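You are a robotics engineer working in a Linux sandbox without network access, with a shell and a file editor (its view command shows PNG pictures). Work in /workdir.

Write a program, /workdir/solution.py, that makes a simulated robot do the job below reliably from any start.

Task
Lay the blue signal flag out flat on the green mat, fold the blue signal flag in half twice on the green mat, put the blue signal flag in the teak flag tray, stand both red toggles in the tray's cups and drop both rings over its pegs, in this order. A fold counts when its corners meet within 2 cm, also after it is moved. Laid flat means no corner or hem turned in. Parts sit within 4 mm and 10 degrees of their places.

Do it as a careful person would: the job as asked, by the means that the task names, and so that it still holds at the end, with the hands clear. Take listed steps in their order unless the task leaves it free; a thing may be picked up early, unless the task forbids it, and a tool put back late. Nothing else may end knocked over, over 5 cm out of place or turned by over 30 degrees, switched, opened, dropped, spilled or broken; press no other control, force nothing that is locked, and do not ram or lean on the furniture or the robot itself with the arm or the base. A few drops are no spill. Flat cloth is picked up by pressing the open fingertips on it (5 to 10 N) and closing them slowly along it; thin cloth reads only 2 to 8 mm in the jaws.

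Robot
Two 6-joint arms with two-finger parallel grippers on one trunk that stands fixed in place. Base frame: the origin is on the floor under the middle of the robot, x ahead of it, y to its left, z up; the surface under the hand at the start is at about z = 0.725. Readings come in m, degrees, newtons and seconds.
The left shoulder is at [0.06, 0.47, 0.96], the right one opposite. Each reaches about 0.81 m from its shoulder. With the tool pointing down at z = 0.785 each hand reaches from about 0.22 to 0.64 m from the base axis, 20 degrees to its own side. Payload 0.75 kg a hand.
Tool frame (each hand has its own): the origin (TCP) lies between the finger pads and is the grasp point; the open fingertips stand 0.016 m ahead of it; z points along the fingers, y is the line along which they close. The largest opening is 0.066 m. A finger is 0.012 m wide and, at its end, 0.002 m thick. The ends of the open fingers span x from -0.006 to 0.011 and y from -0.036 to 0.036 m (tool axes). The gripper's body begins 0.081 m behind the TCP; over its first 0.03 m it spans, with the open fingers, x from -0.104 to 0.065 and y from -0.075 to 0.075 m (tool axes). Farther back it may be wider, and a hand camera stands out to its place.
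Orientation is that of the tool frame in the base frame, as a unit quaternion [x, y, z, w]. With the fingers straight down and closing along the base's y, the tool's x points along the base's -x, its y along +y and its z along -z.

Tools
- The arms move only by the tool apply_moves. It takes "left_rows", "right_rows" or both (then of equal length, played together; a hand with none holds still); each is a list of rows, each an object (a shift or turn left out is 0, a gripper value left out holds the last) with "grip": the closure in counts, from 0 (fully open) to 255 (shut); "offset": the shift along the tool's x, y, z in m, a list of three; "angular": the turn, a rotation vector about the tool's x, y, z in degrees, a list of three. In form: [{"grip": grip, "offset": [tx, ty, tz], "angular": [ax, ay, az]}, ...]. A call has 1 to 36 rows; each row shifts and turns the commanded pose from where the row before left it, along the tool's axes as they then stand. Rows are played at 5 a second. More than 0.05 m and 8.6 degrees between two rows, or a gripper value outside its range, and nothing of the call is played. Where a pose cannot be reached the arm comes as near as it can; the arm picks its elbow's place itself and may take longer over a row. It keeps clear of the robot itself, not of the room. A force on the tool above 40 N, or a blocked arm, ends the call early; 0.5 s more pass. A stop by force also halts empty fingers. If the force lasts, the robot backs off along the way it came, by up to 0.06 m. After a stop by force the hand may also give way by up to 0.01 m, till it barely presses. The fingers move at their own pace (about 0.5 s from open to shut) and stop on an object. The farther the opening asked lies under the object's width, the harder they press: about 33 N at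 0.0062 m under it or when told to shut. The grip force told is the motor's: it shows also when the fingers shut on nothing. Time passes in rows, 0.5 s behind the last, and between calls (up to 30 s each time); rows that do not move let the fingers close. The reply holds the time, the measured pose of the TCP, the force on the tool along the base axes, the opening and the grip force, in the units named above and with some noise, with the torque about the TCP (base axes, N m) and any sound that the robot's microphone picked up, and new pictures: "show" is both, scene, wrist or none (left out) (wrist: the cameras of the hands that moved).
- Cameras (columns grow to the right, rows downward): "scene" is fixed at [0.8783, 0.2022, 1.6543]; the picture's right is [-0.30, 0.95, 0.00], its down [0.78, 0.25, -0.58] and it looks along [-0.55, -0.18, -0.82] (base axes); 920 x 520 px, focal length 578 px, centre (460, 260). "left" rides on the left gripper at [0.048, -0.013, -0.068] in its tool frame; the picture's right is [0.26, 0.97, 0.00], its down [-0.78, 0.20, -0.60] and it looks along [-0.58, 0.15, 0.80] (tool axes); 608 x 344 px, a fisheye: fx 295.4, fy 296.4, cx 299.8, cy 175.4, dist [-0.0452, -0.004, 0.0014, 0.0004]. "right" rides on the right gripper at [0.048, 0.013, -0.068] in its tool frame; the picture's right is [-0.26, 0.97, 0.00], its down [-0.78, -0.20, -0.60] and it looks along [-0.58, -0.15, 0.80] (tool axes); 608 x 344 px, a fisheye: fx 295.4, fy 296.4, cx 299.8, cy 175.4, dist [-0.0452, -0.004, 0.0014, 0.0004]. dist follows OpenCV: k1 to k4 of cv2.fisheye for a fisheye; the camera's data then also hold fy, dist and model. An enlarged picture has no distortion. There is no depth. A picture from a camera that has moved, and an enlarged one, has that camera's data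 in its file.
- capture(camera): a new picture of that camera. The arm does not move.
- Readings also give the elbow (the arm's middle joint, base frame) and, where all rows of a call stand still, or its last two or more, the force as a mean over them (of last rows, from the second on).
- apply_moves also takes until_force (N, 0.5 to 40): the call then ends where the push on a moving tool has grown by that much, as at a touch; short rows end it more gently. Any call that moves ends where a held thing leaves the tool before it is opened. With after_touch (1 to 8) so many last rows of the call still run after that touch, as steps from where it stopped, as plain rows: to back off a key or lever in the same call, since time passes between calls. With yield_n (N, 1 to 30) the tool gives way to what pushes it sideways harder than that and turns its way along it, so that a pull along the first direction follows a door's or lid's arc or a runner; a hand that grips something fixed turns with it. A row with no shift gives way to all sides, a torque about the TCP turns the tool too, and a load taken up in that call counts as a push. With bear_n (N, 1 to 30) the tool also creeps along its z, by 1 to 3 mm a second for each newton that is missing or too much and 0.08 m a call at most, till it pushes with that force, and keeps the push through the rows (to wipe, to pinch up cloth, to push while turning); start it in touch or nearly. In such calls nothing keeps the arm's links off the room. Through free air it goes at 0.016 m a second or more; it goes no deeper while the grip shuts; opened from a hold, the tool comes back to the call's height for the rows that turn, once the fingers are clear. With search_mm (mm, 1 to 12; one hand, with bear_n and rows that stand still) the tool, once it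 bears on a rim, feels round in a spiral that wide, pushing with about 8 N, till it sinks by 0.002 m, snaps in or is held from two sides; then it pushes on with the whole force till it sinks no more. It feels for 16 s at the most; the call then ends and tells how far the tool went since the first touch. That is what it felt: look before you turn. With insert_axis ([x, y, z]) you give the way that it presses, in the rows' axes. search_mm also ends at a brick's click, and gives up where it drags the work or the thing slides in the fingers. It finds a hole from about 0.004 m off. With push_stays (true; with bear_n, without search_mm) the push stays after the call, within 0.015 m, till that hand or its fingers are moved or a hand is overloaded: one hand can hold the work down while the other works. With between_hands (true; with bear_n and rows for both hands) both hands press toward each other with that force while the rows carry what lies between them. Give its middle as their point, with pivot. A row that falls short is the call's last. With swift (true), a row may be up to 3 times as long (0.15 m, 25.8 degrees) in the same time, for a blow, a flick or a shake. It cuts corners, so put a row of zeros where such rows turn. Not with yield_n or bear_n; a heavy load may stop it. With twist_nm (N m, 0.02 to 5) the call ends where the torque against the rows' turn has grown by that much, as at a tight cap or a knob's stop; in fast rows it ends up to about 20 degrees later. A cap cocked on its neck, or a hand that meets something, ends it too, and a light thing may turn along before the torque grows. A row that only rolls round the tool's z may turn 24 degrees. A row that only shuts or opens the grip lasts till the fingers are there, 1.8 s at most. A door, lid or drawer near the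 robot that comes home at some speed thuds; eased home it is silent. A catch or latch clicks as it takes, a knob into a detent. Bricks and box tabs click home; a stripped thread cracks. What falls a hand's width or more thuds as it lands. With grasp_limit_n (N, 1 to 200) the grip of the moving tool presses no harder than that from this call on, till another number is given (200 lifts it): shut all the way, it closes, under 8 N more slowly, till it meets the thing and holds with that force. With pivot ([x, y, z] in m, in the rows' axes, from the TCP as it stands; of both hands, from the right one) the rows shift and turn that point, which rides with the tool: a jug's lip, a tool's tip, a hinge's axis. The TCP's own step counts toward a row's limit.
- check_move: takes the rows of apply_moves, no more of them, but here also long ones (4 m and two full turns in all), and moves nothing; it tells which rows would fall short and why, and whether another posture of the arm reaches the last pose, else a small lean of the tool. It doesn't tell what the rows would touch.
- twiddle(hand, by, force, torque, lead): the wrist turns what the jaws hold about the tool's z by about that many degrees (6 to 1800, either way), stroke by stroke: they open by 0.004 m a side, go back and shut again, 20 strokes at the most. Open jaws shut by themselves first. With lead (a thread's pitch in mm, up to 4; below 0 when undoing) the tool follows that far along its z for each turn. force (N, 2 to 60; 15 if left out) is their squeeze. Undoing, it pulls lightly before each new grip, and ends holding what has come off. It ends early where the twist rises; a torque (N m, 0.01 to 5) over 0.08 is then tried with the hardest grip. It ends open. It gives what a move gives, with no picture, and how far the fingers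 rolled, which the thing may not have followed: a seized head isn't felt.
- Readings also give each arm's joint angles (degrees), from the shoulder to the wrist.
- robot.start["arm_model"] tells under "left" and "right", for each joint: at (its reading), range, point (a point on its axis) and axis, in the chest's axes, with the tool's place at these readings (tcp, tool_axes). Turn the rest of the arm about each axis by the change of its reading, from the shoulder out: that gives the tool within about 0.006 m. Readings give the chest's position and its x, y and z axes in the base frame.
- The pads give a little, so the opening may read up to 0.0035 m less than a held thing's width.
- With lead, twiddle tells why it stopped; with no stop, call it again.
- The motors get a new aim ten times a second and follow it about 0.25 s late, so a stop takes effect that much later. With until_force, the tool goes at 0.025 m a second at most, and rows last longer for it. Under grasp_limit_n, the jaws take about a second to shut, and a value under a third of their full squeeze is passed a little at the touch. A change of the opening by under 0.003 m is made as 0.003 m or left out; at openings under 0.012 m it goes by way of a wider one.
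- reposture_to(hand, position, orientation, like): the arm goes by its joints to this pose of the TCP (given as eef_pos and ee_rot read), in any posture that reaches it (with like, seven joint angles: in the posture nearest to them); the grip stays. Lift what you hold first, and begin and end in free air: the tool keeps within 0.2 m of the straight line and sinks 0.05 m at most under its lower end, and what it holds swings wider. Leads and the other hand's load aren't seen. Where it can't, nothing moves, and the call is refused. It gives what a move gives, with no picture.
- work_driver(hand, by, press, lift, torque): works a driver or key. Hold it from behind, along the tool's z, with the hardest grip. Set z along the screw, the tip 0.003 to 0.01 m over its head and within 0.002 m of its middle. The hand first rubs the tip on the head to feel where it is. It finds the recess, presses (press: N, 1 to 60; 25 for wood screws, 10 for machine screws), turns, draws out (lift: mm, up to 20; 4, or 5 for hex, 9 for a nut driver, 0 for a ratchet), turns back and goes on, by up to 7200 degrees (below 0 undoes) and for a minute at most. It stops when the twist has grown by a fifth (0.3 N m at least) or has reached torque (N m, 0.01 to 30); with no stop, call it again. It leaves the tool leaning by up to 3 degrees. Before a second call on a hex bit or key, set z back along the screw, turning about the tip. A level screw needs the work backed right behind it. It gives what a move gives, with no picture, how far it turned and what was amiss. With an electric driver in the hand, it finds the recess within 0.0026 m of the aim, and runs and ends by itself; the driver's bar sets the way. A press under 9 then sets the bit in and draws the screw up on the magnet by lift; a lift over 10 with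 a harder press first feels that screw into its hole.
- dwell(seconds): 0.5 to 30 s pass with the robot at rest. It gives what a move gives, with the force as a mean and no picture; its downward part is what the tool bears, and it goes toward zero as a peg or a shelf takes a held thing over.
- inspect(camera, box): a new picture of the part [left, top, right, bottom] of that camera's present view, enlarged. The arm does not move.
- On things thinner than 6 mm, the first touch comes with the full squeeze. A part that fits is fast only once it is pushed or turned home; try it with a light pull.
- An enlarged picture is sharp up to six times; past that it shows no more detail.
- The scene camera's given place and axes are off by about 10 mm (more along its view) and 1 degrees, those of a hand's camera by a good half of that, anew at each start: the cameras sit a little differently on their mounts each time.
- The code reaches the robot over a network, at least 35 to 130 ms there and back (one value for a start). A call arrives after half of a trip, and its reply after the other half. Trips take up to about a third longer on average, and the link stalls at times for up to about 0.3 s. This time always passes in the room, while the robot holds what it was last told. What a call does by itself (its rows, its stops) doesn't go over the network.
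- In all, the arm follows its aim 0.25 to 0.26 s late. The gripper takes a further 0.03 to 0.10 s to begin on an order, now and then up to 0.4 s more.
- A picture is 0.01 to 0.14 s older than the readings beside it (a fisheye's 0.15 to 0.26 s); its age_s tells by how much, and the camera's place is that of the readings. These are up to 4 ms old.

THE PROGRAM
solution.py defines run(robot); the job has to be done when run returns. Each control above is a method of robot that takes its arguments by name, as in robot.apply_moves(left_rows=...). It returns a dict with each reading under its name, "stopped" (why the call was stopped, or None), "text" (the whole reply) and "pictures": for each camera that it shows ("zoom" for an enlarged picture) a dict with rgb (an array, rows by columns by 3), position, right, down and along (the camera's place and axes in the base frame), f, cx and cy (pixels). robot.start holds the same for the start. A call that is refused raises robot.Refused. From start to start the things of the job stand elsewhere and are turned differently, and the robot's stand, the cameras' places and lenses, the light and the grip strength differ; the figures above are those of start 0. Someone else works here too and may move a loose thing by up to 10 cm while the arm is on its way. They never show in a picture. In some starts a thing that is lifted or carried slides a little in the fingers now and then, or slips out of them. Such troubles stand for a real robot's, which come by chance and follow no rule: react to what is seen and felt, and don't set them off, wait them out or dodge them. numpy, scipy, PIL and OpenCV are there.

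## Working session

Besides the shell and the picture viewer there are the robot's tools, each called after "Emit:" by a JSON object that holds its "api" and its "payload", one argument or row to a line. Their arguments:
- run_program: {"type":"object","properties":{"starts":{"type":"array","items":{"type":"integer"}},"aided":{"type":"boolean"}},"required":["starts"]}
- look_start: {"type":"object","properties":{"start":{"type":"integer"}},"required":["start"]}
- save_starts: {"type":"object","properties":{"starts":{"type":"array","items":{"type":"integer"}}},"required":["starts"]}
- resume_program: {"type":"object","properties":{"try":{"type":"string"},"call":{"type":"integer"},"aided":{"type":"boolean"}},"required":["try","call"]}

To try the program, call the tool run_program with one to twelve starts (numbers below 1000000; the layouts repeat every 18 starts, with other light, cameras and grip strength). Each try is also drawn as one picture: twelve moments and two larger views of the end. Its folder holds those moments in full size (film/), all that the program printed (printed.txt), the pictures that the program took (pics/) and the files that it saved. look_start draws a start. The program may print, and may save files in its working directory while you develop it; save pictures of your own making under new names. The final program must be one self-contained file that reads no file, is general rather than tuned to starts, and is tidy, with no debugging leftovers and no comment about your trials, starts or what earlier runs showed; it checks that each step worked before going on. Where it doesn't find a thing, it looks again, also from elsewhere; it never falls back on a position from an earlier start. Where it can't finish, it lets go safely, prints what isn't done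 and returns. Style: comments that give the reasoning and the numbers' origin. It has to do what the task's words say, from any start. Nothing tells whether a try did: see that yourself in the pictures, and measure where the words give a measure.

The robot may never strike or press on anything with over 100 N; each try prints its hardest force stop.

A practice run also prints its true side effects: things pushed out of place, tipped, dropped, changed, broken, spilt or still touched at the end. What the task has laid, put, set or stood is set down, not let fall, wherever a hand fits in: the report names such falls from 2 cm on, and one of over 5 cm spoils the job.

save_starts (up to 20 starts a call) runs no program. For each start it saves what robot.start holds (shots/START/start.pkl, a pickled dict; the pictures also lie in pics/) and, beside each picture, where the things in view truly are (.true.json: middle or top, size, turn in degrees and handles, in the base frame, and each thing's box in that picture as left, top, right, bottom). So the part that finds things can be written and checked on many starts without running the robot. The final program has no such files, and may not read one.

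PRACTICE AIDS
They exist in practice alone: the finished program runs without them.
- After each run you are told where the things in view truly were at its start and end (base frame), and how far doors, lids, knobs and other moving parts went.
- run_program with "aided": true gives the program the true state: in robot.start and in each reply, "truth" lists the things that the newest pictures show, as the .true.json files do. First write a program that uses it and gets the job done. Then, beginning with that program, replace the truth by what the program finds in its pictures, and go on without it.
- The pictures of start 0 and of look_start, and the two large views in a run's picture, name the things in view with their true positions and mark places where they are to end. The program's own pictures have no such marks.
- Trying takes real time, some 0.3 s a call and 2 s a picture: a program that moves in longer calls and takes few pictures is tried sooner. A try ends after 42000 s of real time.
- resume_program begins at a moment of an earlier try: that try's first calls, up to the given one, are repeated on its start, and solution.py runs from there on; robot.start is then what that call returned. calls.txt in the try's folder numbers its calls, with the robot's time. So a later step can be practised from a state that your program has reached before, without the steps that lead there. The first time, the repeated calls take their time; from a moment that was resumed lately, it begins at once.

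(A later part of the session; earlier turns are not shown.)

```bash
cd /workdir && cat src/65_fold.py
```

```text
# ---------------------------------------------------------------- folding the flag

# Both folds are made alike: the middle line is pinched up, the two halves hang down
# side by side, and a quick swing lays them down trailing behind the hand. So the
# corners meet by symmetry, and no fingertip has to part one thin layer from another.

FOLD_LINE = 0.33       # where the first fold is laid down: the hands stay clear of the platform
# One row each: the way still to go, the height, and how far the hand leans the way it goes.
# The way shrinks faster than the height, so the hems touch down trailing and do not roll under.
FIRST_SWING = [(0.113, 0.112, 22), (0.032, 0.052, 16), (0.006, 0.025, 9), (0.0, 0.014, 6)]
SECOND_SWING = [(0.16, 0.13, 20), (0.07, 0.058, 4), (0.035, 0.022, -8)]
# The lift before the second swing: the share of the way to the swing's start, and the height.
SECOND_LIFT = [(0, 0.02), (0, 0.06), (0.05, 0.11), (0.2, 0.155), (0.45, 0.185), (0.72, 0.198), (0.92, 0.198),
               (1, 0.19)]


GATHER = [0.065]


def swing(rig, rows):
    """Play one pose a row, fast enough for the hanging cloth to trail as it lands."""
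    rig.run({arm: arm.line(poses, [1] * len(poses)) for arm, poses in rows.items()}, swift=True, free=False)


def release(rig, poses, opening=0.015, back=0.045):
    """Lower the fold to these poses, open a little and draw the fingers off it along their length."""
    rig.move(poses, 0.06, grasp_limit_n=200)
    rig.hold(list(poses), 2, jaws={arm: opening for arm in poses})
    rig.move({arm: shifted(T, -back * T[:3, 2]) for arm, T in poses.items()}, 0.08)


def take_up(rig, arms):
    """Take the push off after a pinch and firm the grip; tells whether there is cloth in it."""
    rig.run({arm: [arm.joints] for arm in arms}, push={arm: -UP for arm in arms}, grasp_limit_n=20)
    dbg('grip', rig, arms)
    return has_cloth(arms)


def first_fold(rig, corners, place):
    """Double the flat flag, far hem on near hem. Tells whether the hands kept their hold."""
    arms, opening, force, goals = rig.arms, 0.044, 9.0, {}
    for arm, near, far in zip(arms, corners, corners[::-1]):
        along = unit(far.point - near.point)
        inward = -arm.side * np.cross(UP, along)
        # The half that lands on top comes out 6 mm short, so the pinch is made off the middle.
        spot = (near.point + far.point) / 2 + 0.016 * inward + 0.003 * along
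        goals[arm] = tips_at(spot, leaning(arm, [spot + UP * 0.04], bearing(inward), 5))
    rig.travel(lifted(goals, 0.04), 0.05, jaws={arm: opening for arm in arms})
    press(rig, goals, force, {arm: opening for arm in arms}, 0.006)
    dbg('aim', rig, goals)
    pinch(rig, goals, force, opening)
    dbg('pinched', rig)
    taken = {arm: arm.pose for arm in arms}
    span = min(np.linalg.norm(tips_of(taken[rig.left]) - tips_of(taken[rig.right])) + 0.003, FLAG[1] - 0.034)
    # Each half hangs 0.128 m, and its hem clears the mat by 30 mm when the swing begins.
    height, start = (FLAG[0] - opening) / 2 + 0.03, FOLD_LINE + 0.258

    def hands(x, height, tilt):
        return {arm: tips_at([x, place[1] + arm.side * span / 2, TABLE + height],
                             tilted(attitude(-arm.side * 90, 5), -AHEAD, tilt)) for arm in arms}

    def by_arm(steps):
        return {arm: [step[arm] for step in steps] for arm in arms}

    if take_up(rig, arms):
        x = np.mean([tips_of(T)[0] for T in taken.values()])
        rig.move(by_arm([lifted(taken, 0.03), hands(x, height, 0), hands(start, height, 25)]), 0.12, rest=3)
    if not has_cloth(arms):
        release(rig, lifted(taken, 0.012))
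        return False
    # The swing stops 30 mm short; the slow rest of the way draws the layers straight.
    swing(rig, by_arm([hands(FOLD_LINE + 0.03 + way, height, tilt) for way, height, tilt in FIRST_SWING]))
    release(rig, hands(FOLD_LINE, 0.006, -22))
    return True


def open_corners(rig, outline):
    """The points of the doubled flag's left and right open corners, or None if it does not lie straight."""
    expected = {rig.left: outline[3], rig.right: outline[2]}
    views = rig.peer({arm: tips_at(c.spot(0.015, 0.0, 0.062), attitude(bearing(c.inward), 12))
                      for arm, c in expected.items()}, 0.05, jaws={arm: JAW for arm in expected})
    dbg('keep', rig, 'layers', *views.values())
    left, right = (c.seen(views[arm], lengths=(0.08, 0.07)) for arm, c in expected.items())
    if left and right and abs(np.linalg.norm(left.point - right.point) - FLAG[1]) < 0.014:
        return left.point, right.point
    return None


def second_fold(rig, mat, arm, left, right):
    """Double the flag again, given its open corners. Returns where it then lies, or None."""
    opening, force, yaw = GATHER[0], 10.0, bearing(left - right) - 90
    # The pinch is near the middle of the doubled flag's depth, so that it hangs straight.
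    aim = spot = (left + right) / 2 - 0.06 * heading(yaw) + 0.001 * LEFT
    goal = tips_at(spot, leaning(arm, [spot + UP * 0.05], yaw))
    rig.travel({arm: shifted(goal, UP * 0.05), rig.other(arm): resting_place(rig.other(arm))}, 0.07,
               jaws={arm: opening})
    for attempt in range(3):
        press(rig, {arm: shifted(goal, aim - spot)}, force, {arm: opening}, 0.012)
        # A miss across the flag counts twice at its corners.
        miss = (tips_of(arm.pose) - spot) * [1, 1, 0]
        dbg('aim2', rig, arm, goal)
        if abs(miss[1]) < 0.002 or attempt == 2:
            break
        aim = aim - 0.6 * miss
        let_up(rig, [arm])
    pinch(rig, {arm: goal}, force, opening, slowly=True)
    dbg('shape', rig, 'pinched')
    # The first pinch may hold the upper layer only. It leaves a ridge standing, and
    # a second one astride of that takes both layers.
    rig.run({arm: [arm.joints] * 2}, push={arm: -UP})
    dbg('grip', rig, [arm])
    again = tips_at(tips_of(arm.pose), goal[:3, :3])
    rig.move({arm: shifted(again, UP * 0.009)}, 0.04)
    rig.hold([arm], 3, jaws={arm: JAW - 0.001})
    rig.move({arm: again}, 0.03, free=False)
    bear(rig, [arm], force)
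    pinch(rig, {arm: goal}, force, JAW - 0.001, slowly=True)
    dbg('shape', rig, 'again')
    scale = (FLAG[1] - opening - JAW) / (FLAG[1] - JAW)
    reach = (1 + scale) / 2
    taken, lean = tips_of(arm.pose), np.degrees(np.arccos(-goal[2, 2]))

    def hand(xy, height, tilt, askew=0.0):
        def pose(give):
            R = tilted(attitude(askew * yaw, askew * lean), -LEFT, tilt - arm.side * give)
            return tips_at(at(xy, TABLE + height), R)
        return pose(first_good(range(0, 50, 2), lambda give: arm.stretch(pose(give)) < REACH - 0.01))

    # The fold is laid down where this arm reaches both ends of the 0.275 m swing.
    end = np.array([mat.place[0] - 0.05, -0.05 if arm is rig.left else -0.15, TABLE])
    rows = [hand(taken + share * (end + 0.275 * reach * LEFT - taken), height * (scale if height > 0.03 else 1), share * 30, 1 - share)
            for share, height in SECOND_LIFT]
    rows += [hand(end + way * reach * LEFT, height * (scale if height > 0.03 else 1), tilt) for way, height, tilt in SECOND_SWING]
    # Given time, the hanging layers would sag apart; so lift and swing are one motion.
    if take_up(rig, [arm]):
        swing(rig, {arm: rows})
    if not has_cloth([arm]):
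        release(rig, {arm: shifted(arm.pose, UP * 0.01)})
        return None
    release(rig, {arm: hand(end, 0.008, -22)}, 0.025, 0.06)
    dbg('shape', rig, 'FOLD2')
    return end + 0.065 * LEFT


def fold_flag(rig, mat, keeper):
    """Lay the flag flat and fold it twice; returns where the folded flag lies."""
    retire(rig, rig.arms)
    place = choose_place(rig, mat)
    for _ in range(4):
        keeper.find()
        keeper.make_room(0.32, place[1] - FLAG[1] / 2 - 0.012)
        if first_fold(rig, lay_flat(rig, mat, place), place):
            break
    else:
        raise Trouble("the flag slips from the fingers")
    dbg('pairs', rig, 'FOLD1')
    # The roll of the fold takes up some cloth, so the open hems lie 117 mm beyond the fingers.
    outline = corners_from([at([FOLD_LINE + 0.049, place[1]] + way[:2] * [0.068, FLAG[1] / 2], TABLE)
                            for way in DIAGONALS])
    arm = rig.right if place[1] < 0 else rig.left
    for _ in range(6):
        corners = open_corners(rig, outline)
        middle = corners and second_fold(rig, mat, arm, *corners)
        if middle is not None:
            cloth = folded_flag(rig, middle)
            dbg('log', 'folded size', mm(np.ptp(cloth, axis=0)))
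            if np.ptp(cloth, axis=0).max() < 0.6 * FLAG[1]:
                join_corners(rig, arm, cloth, heading(50), TABLE, anyway=True)
                return middle
        # A ruck is drawn out as it was from the flat flag; both layers go with the fingertips.
        survey = Survey(rig, mat, outline)
        if survey.corners:
            spread(rig, survey, [FOLD_LINE - 0.019, place[1]], 0.08)
    raise Trouble("the second fold does not come about")


# ---------------------------------------------------------------- bringing the corners together

def folded_flag(rig, middle):
    """The points that the folded flag covers, as the right hand sees them about here."""
    arm = rig.right
    for turned in (0, 50):
        view = rig.peer({arm: lookout(arm, middle, 0.28, turned, -5), rig.left: resting_place(rig.left)},
                        jaws={arm: JAW})[arm]
        dbg('keep', rig, 'bundle', view)
        plan = Plan(view, middle, 0.24, TABLE + 0.012, 0.002)
        parts = blobs(closed(opened(is_blue(smooth(plan.rgb)), 1) & view.shows(plan.points), 3), 1500)
        if parts:
            return plan.points[parts[0]]
    raise Trouble("the folded flag is not to be found")


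def view_tips(rig, arm, near, out):
    """The folded flag's corner tips near a point and the way they point, from close by."""
    for turned in (0, -30, 30):
        # The left hand looks at them from outside, the right one over the flag.
        point = near + UP * 0.06 - arm.side * 0.005 * out
        pose = tips_at(point, leaning(arm, [point], bearing(-arm.side * out) + turned, 12))
        view = rig.peer({arm: pose, rig.other(arm): resting_place(rig.other(arm))}, 0.06, jaws={arm: JAW})[arm]
        zoom = rig.close_up(arm, view, box_corners(near - [0.06, 0.06, 0], near + [0.06, 0.06, 0]))
        dbg('keep', rig, 'tips', view, zoom)
        found = loose_corners(zoom, near, out)
        dbg('tips', rig, near, found)
        if found:
            return found
    raise Trouble("the flag's corners are not to be seen")


def squeeze(rig, arm, first, second, out):
    """Set a fingertip on each of two corners and shut the jaws; returns where the corners then lie.

    Each corner swings about the flag's middle. The hand draws outward meanwhile,
    or the cloth would only buckle and spring back.
    """
    force, opening = 9.0, np.clip(np.linalg.norm(first - second) + 0.006, 0.026, JAW)
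    square = unit(np.cross(first - second, UP))
    spot, pull = (first + second) / 2 - 0.009 * out, 0.4 * opening * out
    R = leaning(arm, [spot + pull + UP * 0.03], bearing(-arm.side * square * np.sign(square @ out)), 10)
    # A leaning fingertip touches with the edge that lies 8.5 mm off the tool's axis.
    goal = tips_at(at(spot - 0.0085 * R[:, 0], spot[2]), R)
    dbg('log', 'squeeze', mm(opening), 'out', round(bearing(out)), 'yaw', round(bearing(-R[:, 0])), 'lean', round(np.degrees(np.arccos(-R[2, 2]))))
    # The fingertips come down on a slant, which strokes curled tips outward instead of folding them in.
    for height, back, speed in ((0.04, 0.014, 0.15), (0.02, 0.014, 0.07), (0.009, 0.007, 0.04), (0.0005, 0, 0.03)):
        rig.move({arm: shifted(resting(goal), UP * height - out * back)}, speed, free=back > 0, jaws={arm: opening})
    bear(rig, [arm], force)
    stroke(rig, {arm: goal}, force, {arm: [[opening]]})
    dbg('aim', rig, {arm: goal})
    dbg('shape', rig, 'down')
    start = tips_of(arm.pose)
    for share in np.linspace(0, 1, 4 if opening > 0.03 else 3)[1:]:
        width = opening + share * (0.003 - opening)
        if rig.move({arm: tips_at(at(start + share * pull, tips_of(arm.pose)[2]), R)}, 0.03,
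                    push={arm: force * (0.4 * out - UP)}, jaws={arm: width})["stopped"]:
            arm.push = np.zeros(3)
            bear(rig, [arm], force)
        stroke(rig, {arm: goal}, force, {arm: [[width]]})
    rig.run({arm: [arm.joints] * 2}, push={arm: -UP}, jaws={arm: 0.012})
    rig.move({arm: [shifted(arm.pose, UP * h) for h in (0.004, 0.008, 0.035)]}, 0.1)
    dbg('shape', rig, 'SQ')
    return (first + second) / 2 + pull


def join_corners(rig, arm, cloth, out, level, anyway=False):
    """See that the folded flag's four corners meet; they point about this way and lie on this level.

    With anyway they are squeezed at least once, for a white tip on the white strip does not show.
    """
    near = at(cloth[np.argmax(cloth @ out)], level)
    # The curled tips stand up to 12 mm above the lowest, which leaves 16 mm of the 20 allowed.
    enough = 0.013 if anyway else 0.016
    for attempt in range(5):
        tips, way = view_tips(rig, arm, near, out)
        spread = np.linalg.norm(tips[:, None] - tips, axis=2).max()
        if anyway and attempt == 0:
            # The hidden tip lies back along the strip from the leftmost one.
            tips = np.vstack([tips, tips[np.argmax(tips @ np.cross(UP, way))] - 0.01 * AHEAD])
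        elif spread < enough:
            return
        # A squeeze helps corners that lie side by side, not those that lie one behind the other.
        pairs = [(a, b) for a, b in itertools.combinations(tips, 2)
                 if abs((a - b) @ np.cross(UP, way)) > max(0.8 * abs((a - b) @ way), 0.005)]
        if not pairs or attempt == 4:
            break
        near = squeeze(rig, arm, *max(pairs, key=lambda pair: np.linalg.norm(pair[0] - pair[1])), way)
    if spread > 0.02:
        dbg('log', 'WOULD GIVE UP', mm(spread))
        dbg('keep', rig, 'none'); return
        raise Trouble("the flag's corners do not meet")


# ---------------------------------------------------------------- putting the flag into the tray

def scoop(rig, edge, yaw):
    """Take all layers at the second fold: one fingertip holds them down, the other slides under."""
    arm, opening, force = rig.right, 0.056, 6.0

    def axes(yaw):
        return leaning(arm, [edge + UP * 0.05 + heading(yaw + 90) * (opening - 0.012)], yaw)
    # Far to the left the hand rather turns outward than leans by over 16 degrees.
    yaw = first_good([yaw, yaw + 15, yaw + 30], lambda yaw: -axes(yaw)[2, 2] > np.cos(np.radians(17)))
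    across = heading(yaw + 90)
    goal = dipped(tips_at(edge + across * (opening / 2 - 0.012), axes(yaw)), -across, 0.0007, opening)
    rig.travel({arm: shifted(goal, UP * 0.06)}, 0.07, jaws={arm: opening})
    press(rig, {arm: goal}, force, {arm: opening}, 0.025)
    stroke(rig, {arm: goal}, force, {arm: [[opening]]})
    rig.move({arm: tips_at(tips_of(arm.pose) + across * (opening - 0.005) / 2, goal[:3, :3])}, 0.016,
             push={arm: -force * UP}, jaws={arm: 0}, rest=2)
    rig.run({arm: [arm.joints]}, push={arm: -UP})
    dbg('shape', rig, 'scooped')
    return has_cloth([arm])


def stow_flag(rig, keeper, middle):
    """Draw the folded flag by its fold over the tray's left wall, till all of it lies inside."""
    arm = rig.right
    for _ in range(5):
        tray = keeper.find()
        cloth = folded_flag(rig, middle)
        middle, inside = at(cloth.mean(0), TABLE), tray.holds(cloth, 0.003).mean()
        dbg('log', 'bundle', mm(middle[:2]), 'inside', inside.round(3))
        dbg('shape', rig, 'seen')
        if inside > 0.99:
            return join_corners(rig, arm, cloth, heading(tray.yaw + 50), TABLE + Tray.FLOOR)
        yaw = tray.yaw if inside > 0.2 else 0.0
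        own = (cloth - middle) @ turn(UP * np.radians(yaw))
        edge = middle + heading(yaw + 90) * own[np.abs(own[:, 0]) < 0.015, 1].min()
        edge[2] += Tray.FLOOR * tray.holds(edge)
        if scoop(rig, edge, yaw):
            # Left of the tray's middle, height, and how far the hand leans the way it goes.
            steps = [(0.16, 0.07, 20), (0.06, 0.055, 20), (-0.06, 0.035, 5), (-0.06, 0.016, 0)]
            now = apply(inverse(tray.pose), tips_of(arm.pose))[1]
            path = [tips_at(tray.world([Tray.INSIDE[0], min(left, now), height]),
                            tilted(attitude(tray.yaw), -tray.pose[:3, 1], tilt)) for left, height, tilt in steps]
            rig.move({arm: [shifted(arm.pose, UP * 0.03)] + path}, 0.1)
            dbg('shape', rig, 'in')
            middle = at(tips_of(arm.pose), TABLE) + 0.08 * tray.pose[:3, 1]
        rig.hold([arm], 2, jaws={arm: 0.024})
    raise Trouble("the flag does not go into the tray")
```

```bash
cd /workdir && cat src/60_flag.py
```

```text
# ---------------------------------------------------------------- spreading the flag

AHEAD, LEFT = np.array([1.0, 0.0, 0.0]), np.array([0.0, 1.0, 0.0])


def choose_place(rig, mat):
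    """Where to spread the flag, as (near hem, middle line): on the mat and clear of the board."""
    things = wooden_things(rig.look(rig.scene))
    board = [part[:, 1].min() for part in things if part[:, 1].min() > mat.place[1]]
    clutter = min(board, default=mat.place[1] + MAT[1] / 2) - 0.012
    room = (MAT[1] - FLAG[1]) / 2 - 0.012
    # Both hands reach best near the robot's middle line, but one of them has to reach the flag's middle.
    best = 0.03 if mat.place[1] > 0.02 else -0.03
    middle = min(np.clip(best, mat.place[1] - room, mat.place[1] + room), clutter - FLAG[1] / 2)
    return np.array([mat.place[0] - FLAG[0] / 2 + 0.005, max(middle, mat.place[1] - room)])


def flat_corners(place):
    return corners_from([at(place + [FLAG[0] / 2, 0] + way[:2] * FLAG / 2, TABLE) for way in DIAGONALS])


def view_sides(rig, corners):
    """Each hand's picture of its side of the flag."""
    hems = {rig.left: (corners[0], corners[3]), rig.right: (corners[1], corners[2])}

    def poses(apart):
        return {arm: lookout(arm, (a.spot(0.02, 0.05) + b.spot(0, 0.05)) / 2 + apart * arm.side * LEFT,
                             0.28, -arm.side * 100) for arm, (a, b) in hems.items()}
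    # Over a flag that is bunched up, the two hands would meet.
    apart = first_good(np.arange(0, 0.16, 0.01), lambda apart: hand_gap(*poses(apart).values()) > 0.03)
    return rig.peer(poses(apart), jaws={arm: JAW for arm in hems})


def shortfalls(corners):
    """How much shorter than the flag's own its left, near, right and far hems measure."""
    points = np.array([corner.point for corner in corners])
    return np.tile(FLAG, 2) - np.linalg.norm(points - np.roll(points, 1, 0), axis=1)


class Survey:
    """The flag as the hands see it from both sides; its corners are None if they do not."""

    def __init__(self, rig, mat, expected):
        views, sides = view_sides(rig, expected), [rig.left, rig.right, rig.right, rig.left]
        dbg('keep', rig, 'sides', *views.values())
        middle = np.mean([corner.point for corner in expected], axis=0)
        self.borders = {arm: Border(view, middle + LEFT * arm.side * 0.13, np.array([0.24, 0.16]), 0.001, mat)
                        for arm, view in views.items()}
        tips = [self.borders[arm].extreme(way) for arm, way in zip(sides, DIAGONALS)]
        self.corners, self.flat = None, False
        if any(tip is None for tip in tips):
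            return
        self.corners = corners_from(tips)
        # The far left tip curls up and so seems to lie 6 mm farther off than it does.
        self.short = shortfalls(self.corners) + [0.006, 0, 0.002, 0]
        exact = [corner.seen(views[arm], 0.04, (0.14, 0.08)) for corner, arm in zip(self.corners, sides)]
        dbg('corners', rig, 'outer', self.corners)
        dbg('corners', rig, 'exact', exact)
        # A corner that is turned in would leave a gap; one that only curls up moves 12 mm at most.
        whole = all(corner is None or np.linalg.norm(tip - corner.point) < 0.016
                    for tip, corner in zip(tips, exact))
        exact = corners_from([tip if corner is None else corner.point for tip, corner in zip(tips, exact)])
        # The old pleats leave waves that take up some 15 mm of the width even when it is drawn taut.
        across = np.abs(shortfalls(exact)[1::2])
        dbg('log', 'short', mm(self.short), mm(across), whole)
        if whole and self.short[::2].max() < 0.011 and across.max() < 0.026 and across.sum() < 0.04:
            self.corners, self.flat = exact, True


def spread(rig, survey, place, station):
    """Press on both side hems and draw them to where they belong.

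    The station counts from the near corners, or back from the far ones if it is negative.
    """
    force, goals, hems, ends = 6.0, {}, {}, {}
    pair = survey.corners[:2] if station > 0 else survey.corners[:1:-1]
    # On the left the fingers have to stay on the white strip, clear of the pleats.
    for arm, corner, inset in zip(rig.arms, pair, (0.015, 0.022)):
        out = arm.side * np.sign(station) * np.cross(UP, corner.along)
        first, second = (corner.spot(abs(station) + s * JAW, 0) for s in (-0.5, 0.5))
        first, second = (p + out * survey.borders[arm].bulge(p, out) for p in (first, second))
        hems[arm] = (first + second) / 2, arm.side * np.sign(station) * unit(np.cross(UP, second - first))
        spot = hems[arm][0] - inset * hems[arm][1]
        goals[arm] = tips_at(spot, leaning(arm, [spot + UP * 0.05], bearing(-hems[arm][1]), 15))
    rig.travel(lifted(goals, 0.05), 0.05)
    press(rig, goals, force, {arm: JAW for arm in goals}, 0.008)
    for arm, (hem, out) in hems.items():
        # Taut cloth would rise in a ridge between the hands, so each leaves 4.5 mm of slack.
        y = place[1] + arm.side * (FLAG[1] / 2 - 0.0045 - (hem - tips_of(arm.pose)) @ out)
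        end = at([place[0] + 0.004 + station % FLAG[0], y], TABLE)
        ends[arm] = tips_at(end, leaning(arm, [end], -arm.side * 90, 15))
    drag(rig, ends, force)
    let_up(rig, rig.arms)


def draw_out(rig, survey, place, arm):
    """Pull a ruck out of this arm's side: the other hand takes the near hem, this one the far hem."""
    force, other = 6.0, rig.other(arm)
    near, far = survey.corners[::3] if arm is rig.left else survey.corners[1:3]
    # The other hand reaches 0.16 m across the robot's middle line.
    inset = max(0.04, arm.side * near.point[1] - 0.16)
    own, opposite = survey.short[::2] if arm is rig.left else survey.short[2::-2]
    gain = own + (opposite - own) * inset / FLAG[1] - 0.003
    back = np.clip(near.point[0] - place[0], 0, gain)
    spots = {other: near.spot(0.025, inset), arm: far.spot(0.03, inset)}
    ways = {other: -back * near.along, arm: (gain - back) * near.along}
    goals = {a: tips_at(p, leaning(a, [p + UP * 0.05, p + ways[a]], a.outward(p), 6)) for a, p in spots.items()}
    # The hands go there and back in turn, for their ways cross.
    for a in (arm, other):
        rig.travel({a: shifted(goals[a], UP * 0.05)}, 0.05, jaws={a: 0.02})
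    press(rig, goals, force, {a: 0.02 for a in goals}, 0.008)
    drag(rig, {a: shifted(a.pose, ways[a]) for a in goals}, force)
    let_up(rig, rig.arms)
    retire(rig, [other])


def lay_flat(rig, mat, place):
    """Bring the flag to lie flat at the place, and return its corners."""
    expected = None
    for _ in range(9):
        if expected is None:
            retire(rig, rig.arms)
            expected = rough_flag(rig, mat) or flat_corners(place)
        survey = Survey(rig, mat, expected)
        dbg('state', rig, f'flat={survey.flat}', [])
        if survey.corners is None:
            expected = None
            continue
        middle = np.mean([corner.point for corner in survey.corners], axis=0)[:2]
        if survey.flat and np.abs(middle - place - [FLAG[0] / 2, 0]).max() < 0.025:
            return survey.corners
        left, near, right, far = survey.short
        if min(near, far) > 0.04 or survey.flat:
            # The white strip shows widest a little short of the middle.
            spread(rig, survey, place, 0.135)
        elif max(left, right) > 0.011:
            draw_out(rig, survey, place, rig.left if left > right else rig.right)
        else:
            spread(rig, survey, place, 0.07 if near > far else -0.07)
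        expected = flat_corners(place)
    raise Trouble("the flag does not lie flat")
```

```bash
cd /workdir && cat src/00_head.py src/10_geom.py src/20_arm.py
```

```text
"""Spread and fold the signal flag, stow it in the tray, then stow toggles and rings."""
import itertools

import cv2
import numpy as np
from scipy import ndimage
from scipy.optimize import least_squares
from scipy.spatial.transform import Rotation

TABLE = 0.725                      # height of the table top, from the job sheet
MAT = np.array([0.38, 0.46])       # the green mat, measured: depth and width
TIP = 0.016                        # the fingertips stand this far ahead of the TCP
JAW = 0.066                        # largest opening
UP = np.array([0.0, 0.0, 1.0])


class Trouble(Exception):
    """A step did not work and the program has no further way to try it."""
# ---------------------------------------------------------------- geometry

def unit(v):
    v = np.asarray(v, float)
    return v / (np.linalg.norm(v, axis=-1, keepdims=True) + 1e-12)


def turn(rotvec):
    return cv2.Rodrigues(np.asarray(rotvec, float))[0]


def rotvec(R):
    return Rotation.from_matrix(R).as_rotvec()


def frame(R, p):
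    T = np.eye(4)
    T[:3, :3], T[:3, 3] = R, p
    return T


def inverse(T):
    return frame(T[:3, :3].T, -T[:3, :3].T @ T[:3, 3])


def apply(T, points):
    return np.asarray(points, float) @ T[:3, :3].T + T[:3, 3]


def nudge(six):
    """A small rigid motion: rotation vector, then shift."""
    return frame(turn(six[:3]), six[3:])


def shifted(T, shift):
    return frame(T[:3, :3], T[:3, 3] + shift)


def lifted(poses, height):
    return {arm: shifted(T, UP * height) for arm, T in poses.items()}


def between(A, B, s):
    """The pose a share s of the way from A to B."""
    R = A[:3, :3] @ turn(s * rotvec(A[:3, :3].T @ B[:3, :3]))
    return frame(R, (1 - s) * A[:3, 3] + s * B[:3, 3])


def heading(degrees):
    a = np.radians(degrees)
    return np.array([np.cos(a), np.sin(a), 0.0])


def bearing(v):
    return np.degrees(np.arctan2(v[1], v[0]))


def wrapped(degrees, period=360.0):
    return (degrees + period / 2) % period - period / 2


def first_good(values, good):
    """The first of the values that is good, or else the last."""
    return next((v for v in values if good(v)), values[-1])


def at(xy, z):
    return np.array([xy[0], xy[1], z], float)


def attitude(yaw, lean=0.0, roll=0.0):
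    """Tool axes for fingers that point down and lean toward the bearing yaw.

    The jaws close square to that bearing, and the hand camera looks along it.
    """
    fingers_down = np.diag([-1.0, 1.0, -1.0])
    return Rotation.from_euler("ZYX", [yaw, -lean, roll], degrees=True).as_matrix() @ fingers_down


def tips_at(point, R):
    """The tool pose that puts the middle of the fingertips on a point."""
    return frame(R, np.asarray(point, float) - TIP * R[:, 2])


def tips_of(T):
    return T[:3, 3] + TIP * T[:3, 2]


# ---------------------------------------------------------------- pictures

class View:
    """A picture with its lens and the camera's calibrated pose."""

    def __init__(self, picture, owner, joints=None):
        self.rgb = (np.asarray(picture["rgb"]) * owner.balance).astype(np.float32)
        self.focal = np.array([picture["f"], picture.get("fy", picture["f"])])
        self.centre = np.array([picture["cx"], picture["cy"]]) - 0.5
        self.dist = picture["dist"] if picture.get("model") == "fisheye" else None
        u, _, v = np.linalg.svd(np.array([picture[k] for k in ("right", "down", "along")]).T)
        self.told = frame(u @ v, picture["position"])
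        self.owner, self.joints = owner, joints
        self.place()

    def place(self):
        self.pose = self.owner.camera_pose(self.told, self.joints)
        self.eye = self.pose[:3, 3]

    def _bend(self, angle):
        return 1 + sum(k * angle ** (2 * i + 2) for i, k in enumerate(self.dist))

    def own_rays(self, pixels):
        xy = (np.asarray(pixels, float) - self.centre) / self.focal
        if self.dist is None:
            return unit(np.concatenate([xy, np.ones_like(xy[..., :1])], -1))
        angle = bent = np.linalg.norm(xy, axis=-1, keepdims=True)
        for _ in range(8):
            angle = bent / self._bend(angle)
        return np.concatenate([unit(xy) * np.sin(angle), np.cos(angle)], -1)

    def rays(self, pixels):
        return self.own_rays(pixels) @ self.pose[:3, :3].T

    def on_level(self, pixels, z):
        d = self.rays(pixels)
        return self.eye + d * (z - self.eye[2]) / np.minimum(d[..., 2:], -1e-3)

    def pixels(self, points):
        c = apply(inverse(self.pose), points)
        if self.dist is None:
            return c[..., :2] / np.maximum(c[..., 2:], 1e-3) * self.focal + self.centre
        angle = np.arctan2(np.linalg.norm(c[..., :2], axis=-1, keepdims=True), c[..., 2:])
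        return unit(c[..., :2]) * angle * self._bend(angle) * self.focal + self.centre

    def shows(self, points, margin=0):
        p = self.pixels(points)
        size = np.array(self.rgb.shape[1::-1])
        return np.all((p >= margin) & (p <= size - 1 - margin), axis=-1)


class Plan:
    """A picture redrawn as seen from straight above, on the level z."""

    def __init__(self, view, middle, half, z, step=0.001):
        self.step, self.z = step, z
        self.origin = np.asarray(middle[:2], float) - half
        n = np.round(2 * np.broadcast_to(half, 2) / step).astype(int) + 1
        grid = np.stack(np.meshgrid(np.arange(n[0]), np.arange(n[1])), -1)
        self.points = self.world(grid)
        p = view.pixels(self.points).astype(np.float32)
        self.rgb = cv2.remap(view.rgb, p[..., 0], p[..., 1], cv2.INTER_LINEAR)

    def world(self, cells):
        xy = np.asarray(cells, float) * self.step + self.origin
        return np.concatenate([xy, np.full_like(xy[..., :1], self.z)], -1)

    def cells(self, points):
        return (np.asarray(points, float)[..., :2] - self.origin) / self.step


def sample(image, pixels):
    """Bilinear values of an image at pixel positions."""
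    where = [pixels[..., 1], pixels[..., 0]]
    if image.ndim == 2:
        return ndimage.map_coordinates(image, where, order=1, mode="nearest")
    return np.stack([sample(image[..., k], pixels) for k in range(image.shape[2])], -1)


def smooth(rgb, sigma=1.0):
    return cv2.GaussianBlur(rgb.astype(np.float32), (0, 0), sigma)


def edges(grey, least):
    """Sub-pixel edge points of a smooth image, with normals toward the brighter side."""
    gx, gy = cv2.Sobel(grey, cv2.CV_32F, 1, 0) / 8, cv2.Sobel(grey, cv2.CV_32F, 0, 1) / 8
    slope = np.hypot(gx, gy)
    v, u = np.nonzero(slope > least)
    p, n, here = np.c_[u, v].astype(float), unit(np.c_[gx[v, u], gy[v, u]]), slope[v, u]
    a, b = sample(slope, p - n), sample(slope, p + n)
    crest = (here >= a) & (here > b)
    p += n * (0.5 * (a - b) / np.minimum(a + b - 2 * here, -1e-6))[:, None]
    return p[crest], n[crest]


def blobs(mask, least=1):
    """The connected parts of a mask with at least so many pixels, largest first."""
    _, labels, stats, _ = cv2.connectedComponentsWithStats(mask.astype(np.uint8))
    area = stats[:, cv2.CC_STAT_AREA]
    return [labels == i for i in np.argsort(-area) if i > 0 and area[i] >= least]


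def disc(radius):
    return cv2.getStructuringElement(cv2.MORPH_ELLIPSE, (2 * radius + 1, 2 * radius + 1))


def opened(mask, radius):
    return cv2.morphologyEx(mask.astype(np.uint8), cv2.MORPH_OPEN, disc(radius)) > 0


def closed(mask, radius):
    return cv2.morphologyEx(mask.astype(np.uint8), cv2.MORPH_CLOSE, disc(radius)) > 0


def channels(rgb):
    return np.moveaxis(np.asarray(rgb, np.float32) + 1, -1, 0)


# Colours are told by ratios of the channels, which hold under any brightness.
def is_green(rgb):
    r, g, b = channels(rgb)
    return (g > 1.15 * r) & (g > 1.08 * b) & (g > 30)


def is_blue(rgb):
    r, g, b = channels(rgb)
    return (b > 1.9 * r) & (b > 1.5 * g) & (b > 40)


def is_red(rgb):
    r, g, b = channels(rgb)
    return (r > 2.0 * g) & (r > 1.8 * b) & (g < 1.45 * b + 6) & (r > 50)


def is_wood(rgb):
    r, g, b = channels(rgb)
    return (r > 1.12 * g) & (g > 1.17 * b) & (r > 1.45 * b) & (r > 35)
# ---------------------------------------------------------------- arms and cameras

HAND = 0.2      # from the wrist's centre to the TCP, as in the arm model
# How far each joint trails its command through friction, measured in free air.
STICTION = np.radians([0.2, 1.0, 0.5, 0.25, 0.42, 0.35])
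# The torque per radian of lead, from how far the hand gives under a known push.
STIFFNESS = np.array([200.0, 200.0, 170.0, 30.0, 45.0, 30.0])


class SceneCamera:
    name = "scene"

    def __init__(self):
        self.mount, self.balance = np.zeros(6), np.ones(3)

    def camera_pose(self, told, joints):
        return told @ nudge(self.mount)


class Arm:
    """One arm: its kinematics, its calibration and the pose last commanded.

    The readings come from the motors, so the true pose is that of joints which
    stand off by small constant angles. All callers work in true poses.
    """

    def __init__(self, name, start):
        self.name, self.side = name, 1 if name == "left" else -1
        model = start["arm_model"][name]
        self.real = [j for j, axis in enumerate(model["axis"]) if np.any(axis)]
        chest = frame(np.array(start["chest axes"]).T, start["chest position"])
        self.axes = unit(np.array(model["axis"])[self.real] @ chest[:3, :3].T)
        self.points = apply(chest, np.array(model["point"])[self.real])
        self.zero = np.radians(model["at"])[self.real]
        self.limits = np.radians(model["range"])[self.real]
        u, _, v = np.linalg.svd(np.array(model["tool_axes"]).T)
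        self.home = chest @ frame(u @ v, model["tcp"])
        self.shoulder = self.points[1]
        self.offsets, self.mount, self.balance = np.zeros(6), np.zeros(6), np.ones(3)
        self.joints = self.zero
        self.read(start)
        self.command, self.grip, self.push = self.joints, 0.0, np.zeros(3)

    def read(self, reply):
        def get(key):
            return reply[f"{self.name}_{key}"]
        self.told = frame(Rotation.from_quat(get("ee_rot")).as_matrix(), get("eef_pos"))
        # The pose is read more finely than the joint angles, so these are refined from it.
        self.joints = self.solve(self.told, np.radians(get("joint angles"))[self.real])[0]
        self.width, self.force = get("grip_width"), np.array(get("ft_force"))

    def chain(self, q):
        """Tool pose, joint axes and a point on each axis at the joint angles q."""
        T, axes, points = np.eye(4), [], []
        for axis, point, angle in zip(self.axes, self.points, q - self.zero):
            axes.append(T[:3, :3] @ axis)
            points.append(T[:3, :3] @ point + T[:3, 3])
            R = turn(axis * angle)
            T = T @ frame(R, point - R @ point)
        return T @ self.home, np.array(axes), np.array(points)

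    def solve(self, goal, q=None):
        """Joint angles for a tool pose by damped Newton steps, and whether they reach it."""
        q = np.array(self.joints if q is None else q)
        for _ in range(60):
            T, axes, points = self.chain(q)
            # The hand's length weighs turns against shifts.
            miss = np.r_[goal[:3, 3] - T[:3, 3], HAND * rotvec(goal[:3, :3] @ T[:3, :3].T)]
            if np.linalg.norm(miss) < 5e-5:
                return q, True
            J = np.c_[np.cross(axes, T[:3, 3] - points), HAND * axes].T
            step = np.linalg.solve(J.T @ J + 1e-5 * np.eye(6), J.T @ miss)
            q = np.clip(q + step * min(1, 0.3 / np.abs(step).max()), *self.limits.T)
        return q, False

    def posture(self, goal):
        """The usual joint angles (elbow up, wrist bent down) for a pose, or None."""
        azimuth = self.outward(goal[:3, 3] - HAND * goal[:3, 2])
        roll = wrapped(bearing(goal[:3, 1]) - 90 - azimuth)
        for guess in (roll, roll - 360 * np.sign(roll)):
            q, reached = self.solve(goal, np.radians([-self.side * azimuth, 20, 100, 0, 60,
                                                      self.side * np.clip(guess, -170, 170)]))
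            if reached and q[4] > 0:
                return q
        return None

    def error(self, q):
        """What turns a pose as read at the joint angles q into the true one."""
        return self.chain(q + self.offsets)[0] @ inverse(self.chain(q)[0])

    def camera_pose(self, told, joints):
        return self.error(joints) @ told @ nudge(self.mount)

    @property
    def pose(self):
        return self.chain(self.joints + self.offsets)[0]

    def outward(self, point):
        return bearing(np.asarray(point)[:2] - self.shoulder[:2])

    def stretch(self, goal):
        """Distance from shoulder to wrist; the arm is straight at 0.606 m."""
        return np.linalg.norm(goal[:3, 3] - HAND * goal[:3, 2] - self.shoulder)

    def line(self, goals, counts):
        """Joint angles (as read) along straight lines through true poses."""
        q, last, track = self.joints + self.offsets, self.pose, []
        for goal, n in zip(goals, counts):
            for i in range(n):
                q = self.solve(between(last, goal, (i + 1) / n), q)[0]
                track.append(q - self.offsets)
            dbg('reach', self, goal, q)
            last = goal
        return track

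    def bend(self, q, force):
        """The lead of each joint that makes the fingertips push with this force."""
        T, axes, points = self.chain(q)
        return np.cross(axes, tips_of(T) - points) @ force / STIFFNESS

    def commands(self, track, push):
        """Joint commands for a track: each joint is led by as much as friction holds it back.

        The push of the fingertips changes to the new one over the first rows.
        """
        lead = self.command - self.joints - self.bend(self.joints, self.push)
        last, out = self.joints, []
        for i, q in enumerate(track):
            lead = np.clip(lead + 6 * (q - last), -STICTION, STICTION)
            share = min(1, (i + 1) / min(len(track), 3))
            out.append(q + lead + self.bend(q, self.push + share * (push - self.push)))
            last = q
        self.push = push
        return out

    def reckon(self, track):
        """Correct the command, which the robot does not report, after a move in free air.

        Pressing and stops shift it, but a joint that has just moved trails it by its stiction.
        """
        first = max(len(track) - 4, 0)
        asked, went = track[-1] - track[first], self.joints - track[first]
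        moving = (np.abs(asked) > 1.5 * STICTION) | (first == 0) & (went * np.sign(asked) > 0.002)
        lead = np.clip(self.command - self.joints, -STICTION, STICTION)
        self.command = self.joints + np.where(moving, np.sign(asked) * STICTION, lead)


class Rig:
    """Both arms and the three cameras behind the robot's calls."""

    def __init__(self, robot):
        self.robot = robot
        self.left, self.right = self.arms = [Arm(n, robot.start) for n in ("left", "right")]
        self.scene = SceneCamera()
        self.reply = robot.start

    def other(self, arm):
        return self.right if arm is self.left else self.left

    def look(self, camera, box=None):
        if box is None:
            picture = self.robot.capture(camera=camera.name)["pictures"][camera.name]
        else:
            box = [int(round(b)) for b in box]
            picture = self.robot.inspect(camera=camera.name, box=box)["pictures"]["zoom"]
        return View(picture, camera, getattr(camera, "joints", None))

    def play(self, commands, grips=None, **options):
        """Send each arm through its list of joint commands, one row each."""
        rows = {arm: [] for arm in commands}
        for k in range(len(next(iter(commands.values())))):
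            ends = {arm: (arm.chain(arm.command)[0], arm.chain(c[k])[0]) for arm, c in commands.items()}
            # A row may shift by 0.05 m and turn by 8.6 degrees; swift ones by three times that.
            scale = 3 if options.get("swift") else 1
            n = max(count_rows(A, B, 0.049 * scale, 0.148 * scale) for A, B in ends.values())
            for arm, (A, B) in ends.items():
                arm.command = commands[arm][k]
                for i in range(n):
                    step = inverse(between(A, B, i / n)) @ between(A, B, (i + 1) / n)
                    rows[arm].append({"offset": step[:3, 3].round(6).tolist(),
                                      "angular": np.degrees(rotvec(step[:3, :3])).round(4).tolist()})
                    if grips and arm in grips:
                        arm.grip = rows[arm][-1]["grip"] = float(np.clip(grips[arm][k], 0, 255))
        for first in range(0, len(rows[arm]), 36):
            part = {a.name + "_rows": r[first:first + 36] for a, r in rows.items()}
            self.reply = self.robot.apply_moves(**part, **options)
            for arm in self.arms:
                arm.read(self.reply)
            if self.reply["stopped"]:
                dbg('log', 'STOP', self.reply['t'], self.reply['stopped'][:70])
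                for arm in commands:
                    arm.command = arm.joints
                break
        return self.reply

    def run(self, tracks, rest=0, free=True, jaws=None, push=None, **options):
        """Follow joint tracks, while the jaws go evenly to the given openings."""
        count = len(next(iter(tracks.values())))
        grips = {arm: np.linspace(arm.grip, 255 * (1 - width / JAW), count + 1)[1:]
                 for arm, width in (jaws or {}).items()}
        commands = {arm: arm.commands(track, push[arm] if push else np.zeros(3))
                    for arm, track in tracks.items()}
        starts = {arm: arm.joints for arm in tracks}
        reply = self.play({arm: c + c[-1:] * rest for arm, c in commands.items()},
                          {arm: np.r_[g, [g[-1]] * rest] for arm, g in grips.items()}, **options)
        if free and not push and not reply["stopped"] and "bear_n" not in options:
            for arm, track in tracks.items():
                arm.reckon([starts[arm]] + track)
        return reply

    def move(self, paths, speed=0.15, **options):
        """Move on straight lines through true poses, the arms in step; speed is in m/s."""
        paths = {arm: p if isinstance(p, list) else [p] for arm, p in paths.items()}
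        counts = np.max([[count_rows(A, B, speed / 5, 0.13) for A, B in zip([arm.pose] + p, p)]
                         for arm, p in paths.items()], axis=0)
        return self.run({arm: arm.line(p, counts) for arm, p in paths.items()}, **options)

    def travel(self, goals, height=0.08, **options):
        """Go up till all of each hand is so far above the table, across, and down to the goals."""
        def raised(T):
            lowest = min(apply(T, BODY_POINTS)[:, 2].min(), tips_of(T)[2] - 0.033 * abs(T[2, 1]))
            return shifted(T, UP * max(0.0, TABLE + height - lowest))
        ways = {arm: [arm.pose, raised(arm.pose), raised(goal), goal] for arm, goal in goals.items()}
        postures = {arm: arm.posture(way[2]) for arm, way in ways.items()}
        if any(q is None for q in postures.values()):
            raise Trouble("a place is out of reach")
        tracks = {arm: [arm.joints] for arm in goals}
        for leg in range(3):
            count = max(count_rows(way[leg], way[leg + 1], 0.046, 0.135) for way in ways.values())
            if all(np.allclose(way[leg], way[leg + 1], atol=0.004) for way in ways.values()) and leg != 1:
                continue
            for arm, way in ways.items():
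                q = first = tracks[arm][-1] + arm.offsets
                for share in np.arange(1, count + 1) / count:
                    T = between(way[leg], way[leg + 1], share)
                    if leg == 1:
                        # The joints choose the way round, so that none of them meets its stop.
                        q = first + share * (postures[arm] - first)
                        T[:3, :3] = arm.chain(q)[0][:3, :3]
                        T[0, 3] += max(0.0, 0.015 - platform_gap(T))
                    q = arm.solve(T, q)[0]
                    tracks[arm].append(q - arm.offsets)
        return self.run({arm: track[1:] for arm, track in tracks.items()}, **options)

    def peer(self, goals, height=0.08, **options):
        """Travel to these poses and return what each hand's camera sees there."""
        # The pictures are up to 0.26 s old, so the hands rest a moment first.
        reply = self.travel(goals, height, rest=2, show="wrist", **options)
        return {arm: View(reply["pictures"][arm.name], arm, arm.joints) for arm in goals}

    def close_up(self, camera, view, points):
        """An enlarged picture round these points; view is the camera's present whole picture."""
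        pixels, size = view.pixels(np.array(points)), np.array(view.rgb.shape[1::-1])
        low, high = np.clip(pixels.min(0), 0, size - 50), np.clip(pixels.max(0), 50, size)
        return self.look(camera, np.r_[low, np.maximum(high, low + 50)])

    def home_in(self, goals, heights, force=10.0):
        """Come down over the goals by these heights; tells whether the way was free.

        Each step makes up for the last one's miss. Joints that keep turning one way
        are not held up by their stiction, so three steps mostly end within 1 mm;
        if the hand is still too high, the last one is made again.
        """
        for step, height in enumerate(list(heights) + [heights[-1]] * 2):
            if step >= len(heights) and all(arm.pose[2, 3] < T[2, 3] + height + 0.0025 for arm, T in goals.items()):
                break
            reply = self.move(lifted(goals, height), 0.07)
            if reply["stopped"] or any(arm.force[2] > force for arm in goals):
                return False
        return True

    def hold(self, arms, rows, jaws=None, **options):
        """Stand still for so many rows, while the jaws go to the given openings."""
        grips = {arm: np.linspace(arm.grip, 255 * (1 - width / JAW), rows + 1)[1:]
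                 for arm, width in (jaws or {}).items()}
        return self.play({arm: [arm.command] * rows for arm in arms}, grips, **options)


def count_rows(A, B, shift, twist):
    """How many rows lead from one pose to another within these steps."""
    return int(np.ceil(max(np.linalg.norm(B[:3, 3] - A[:3, 3]) / shift,
                           np.linalg.norm(rotvec(A[:3, :3].T @ B[:3, :3])) / twist, 1)))
```

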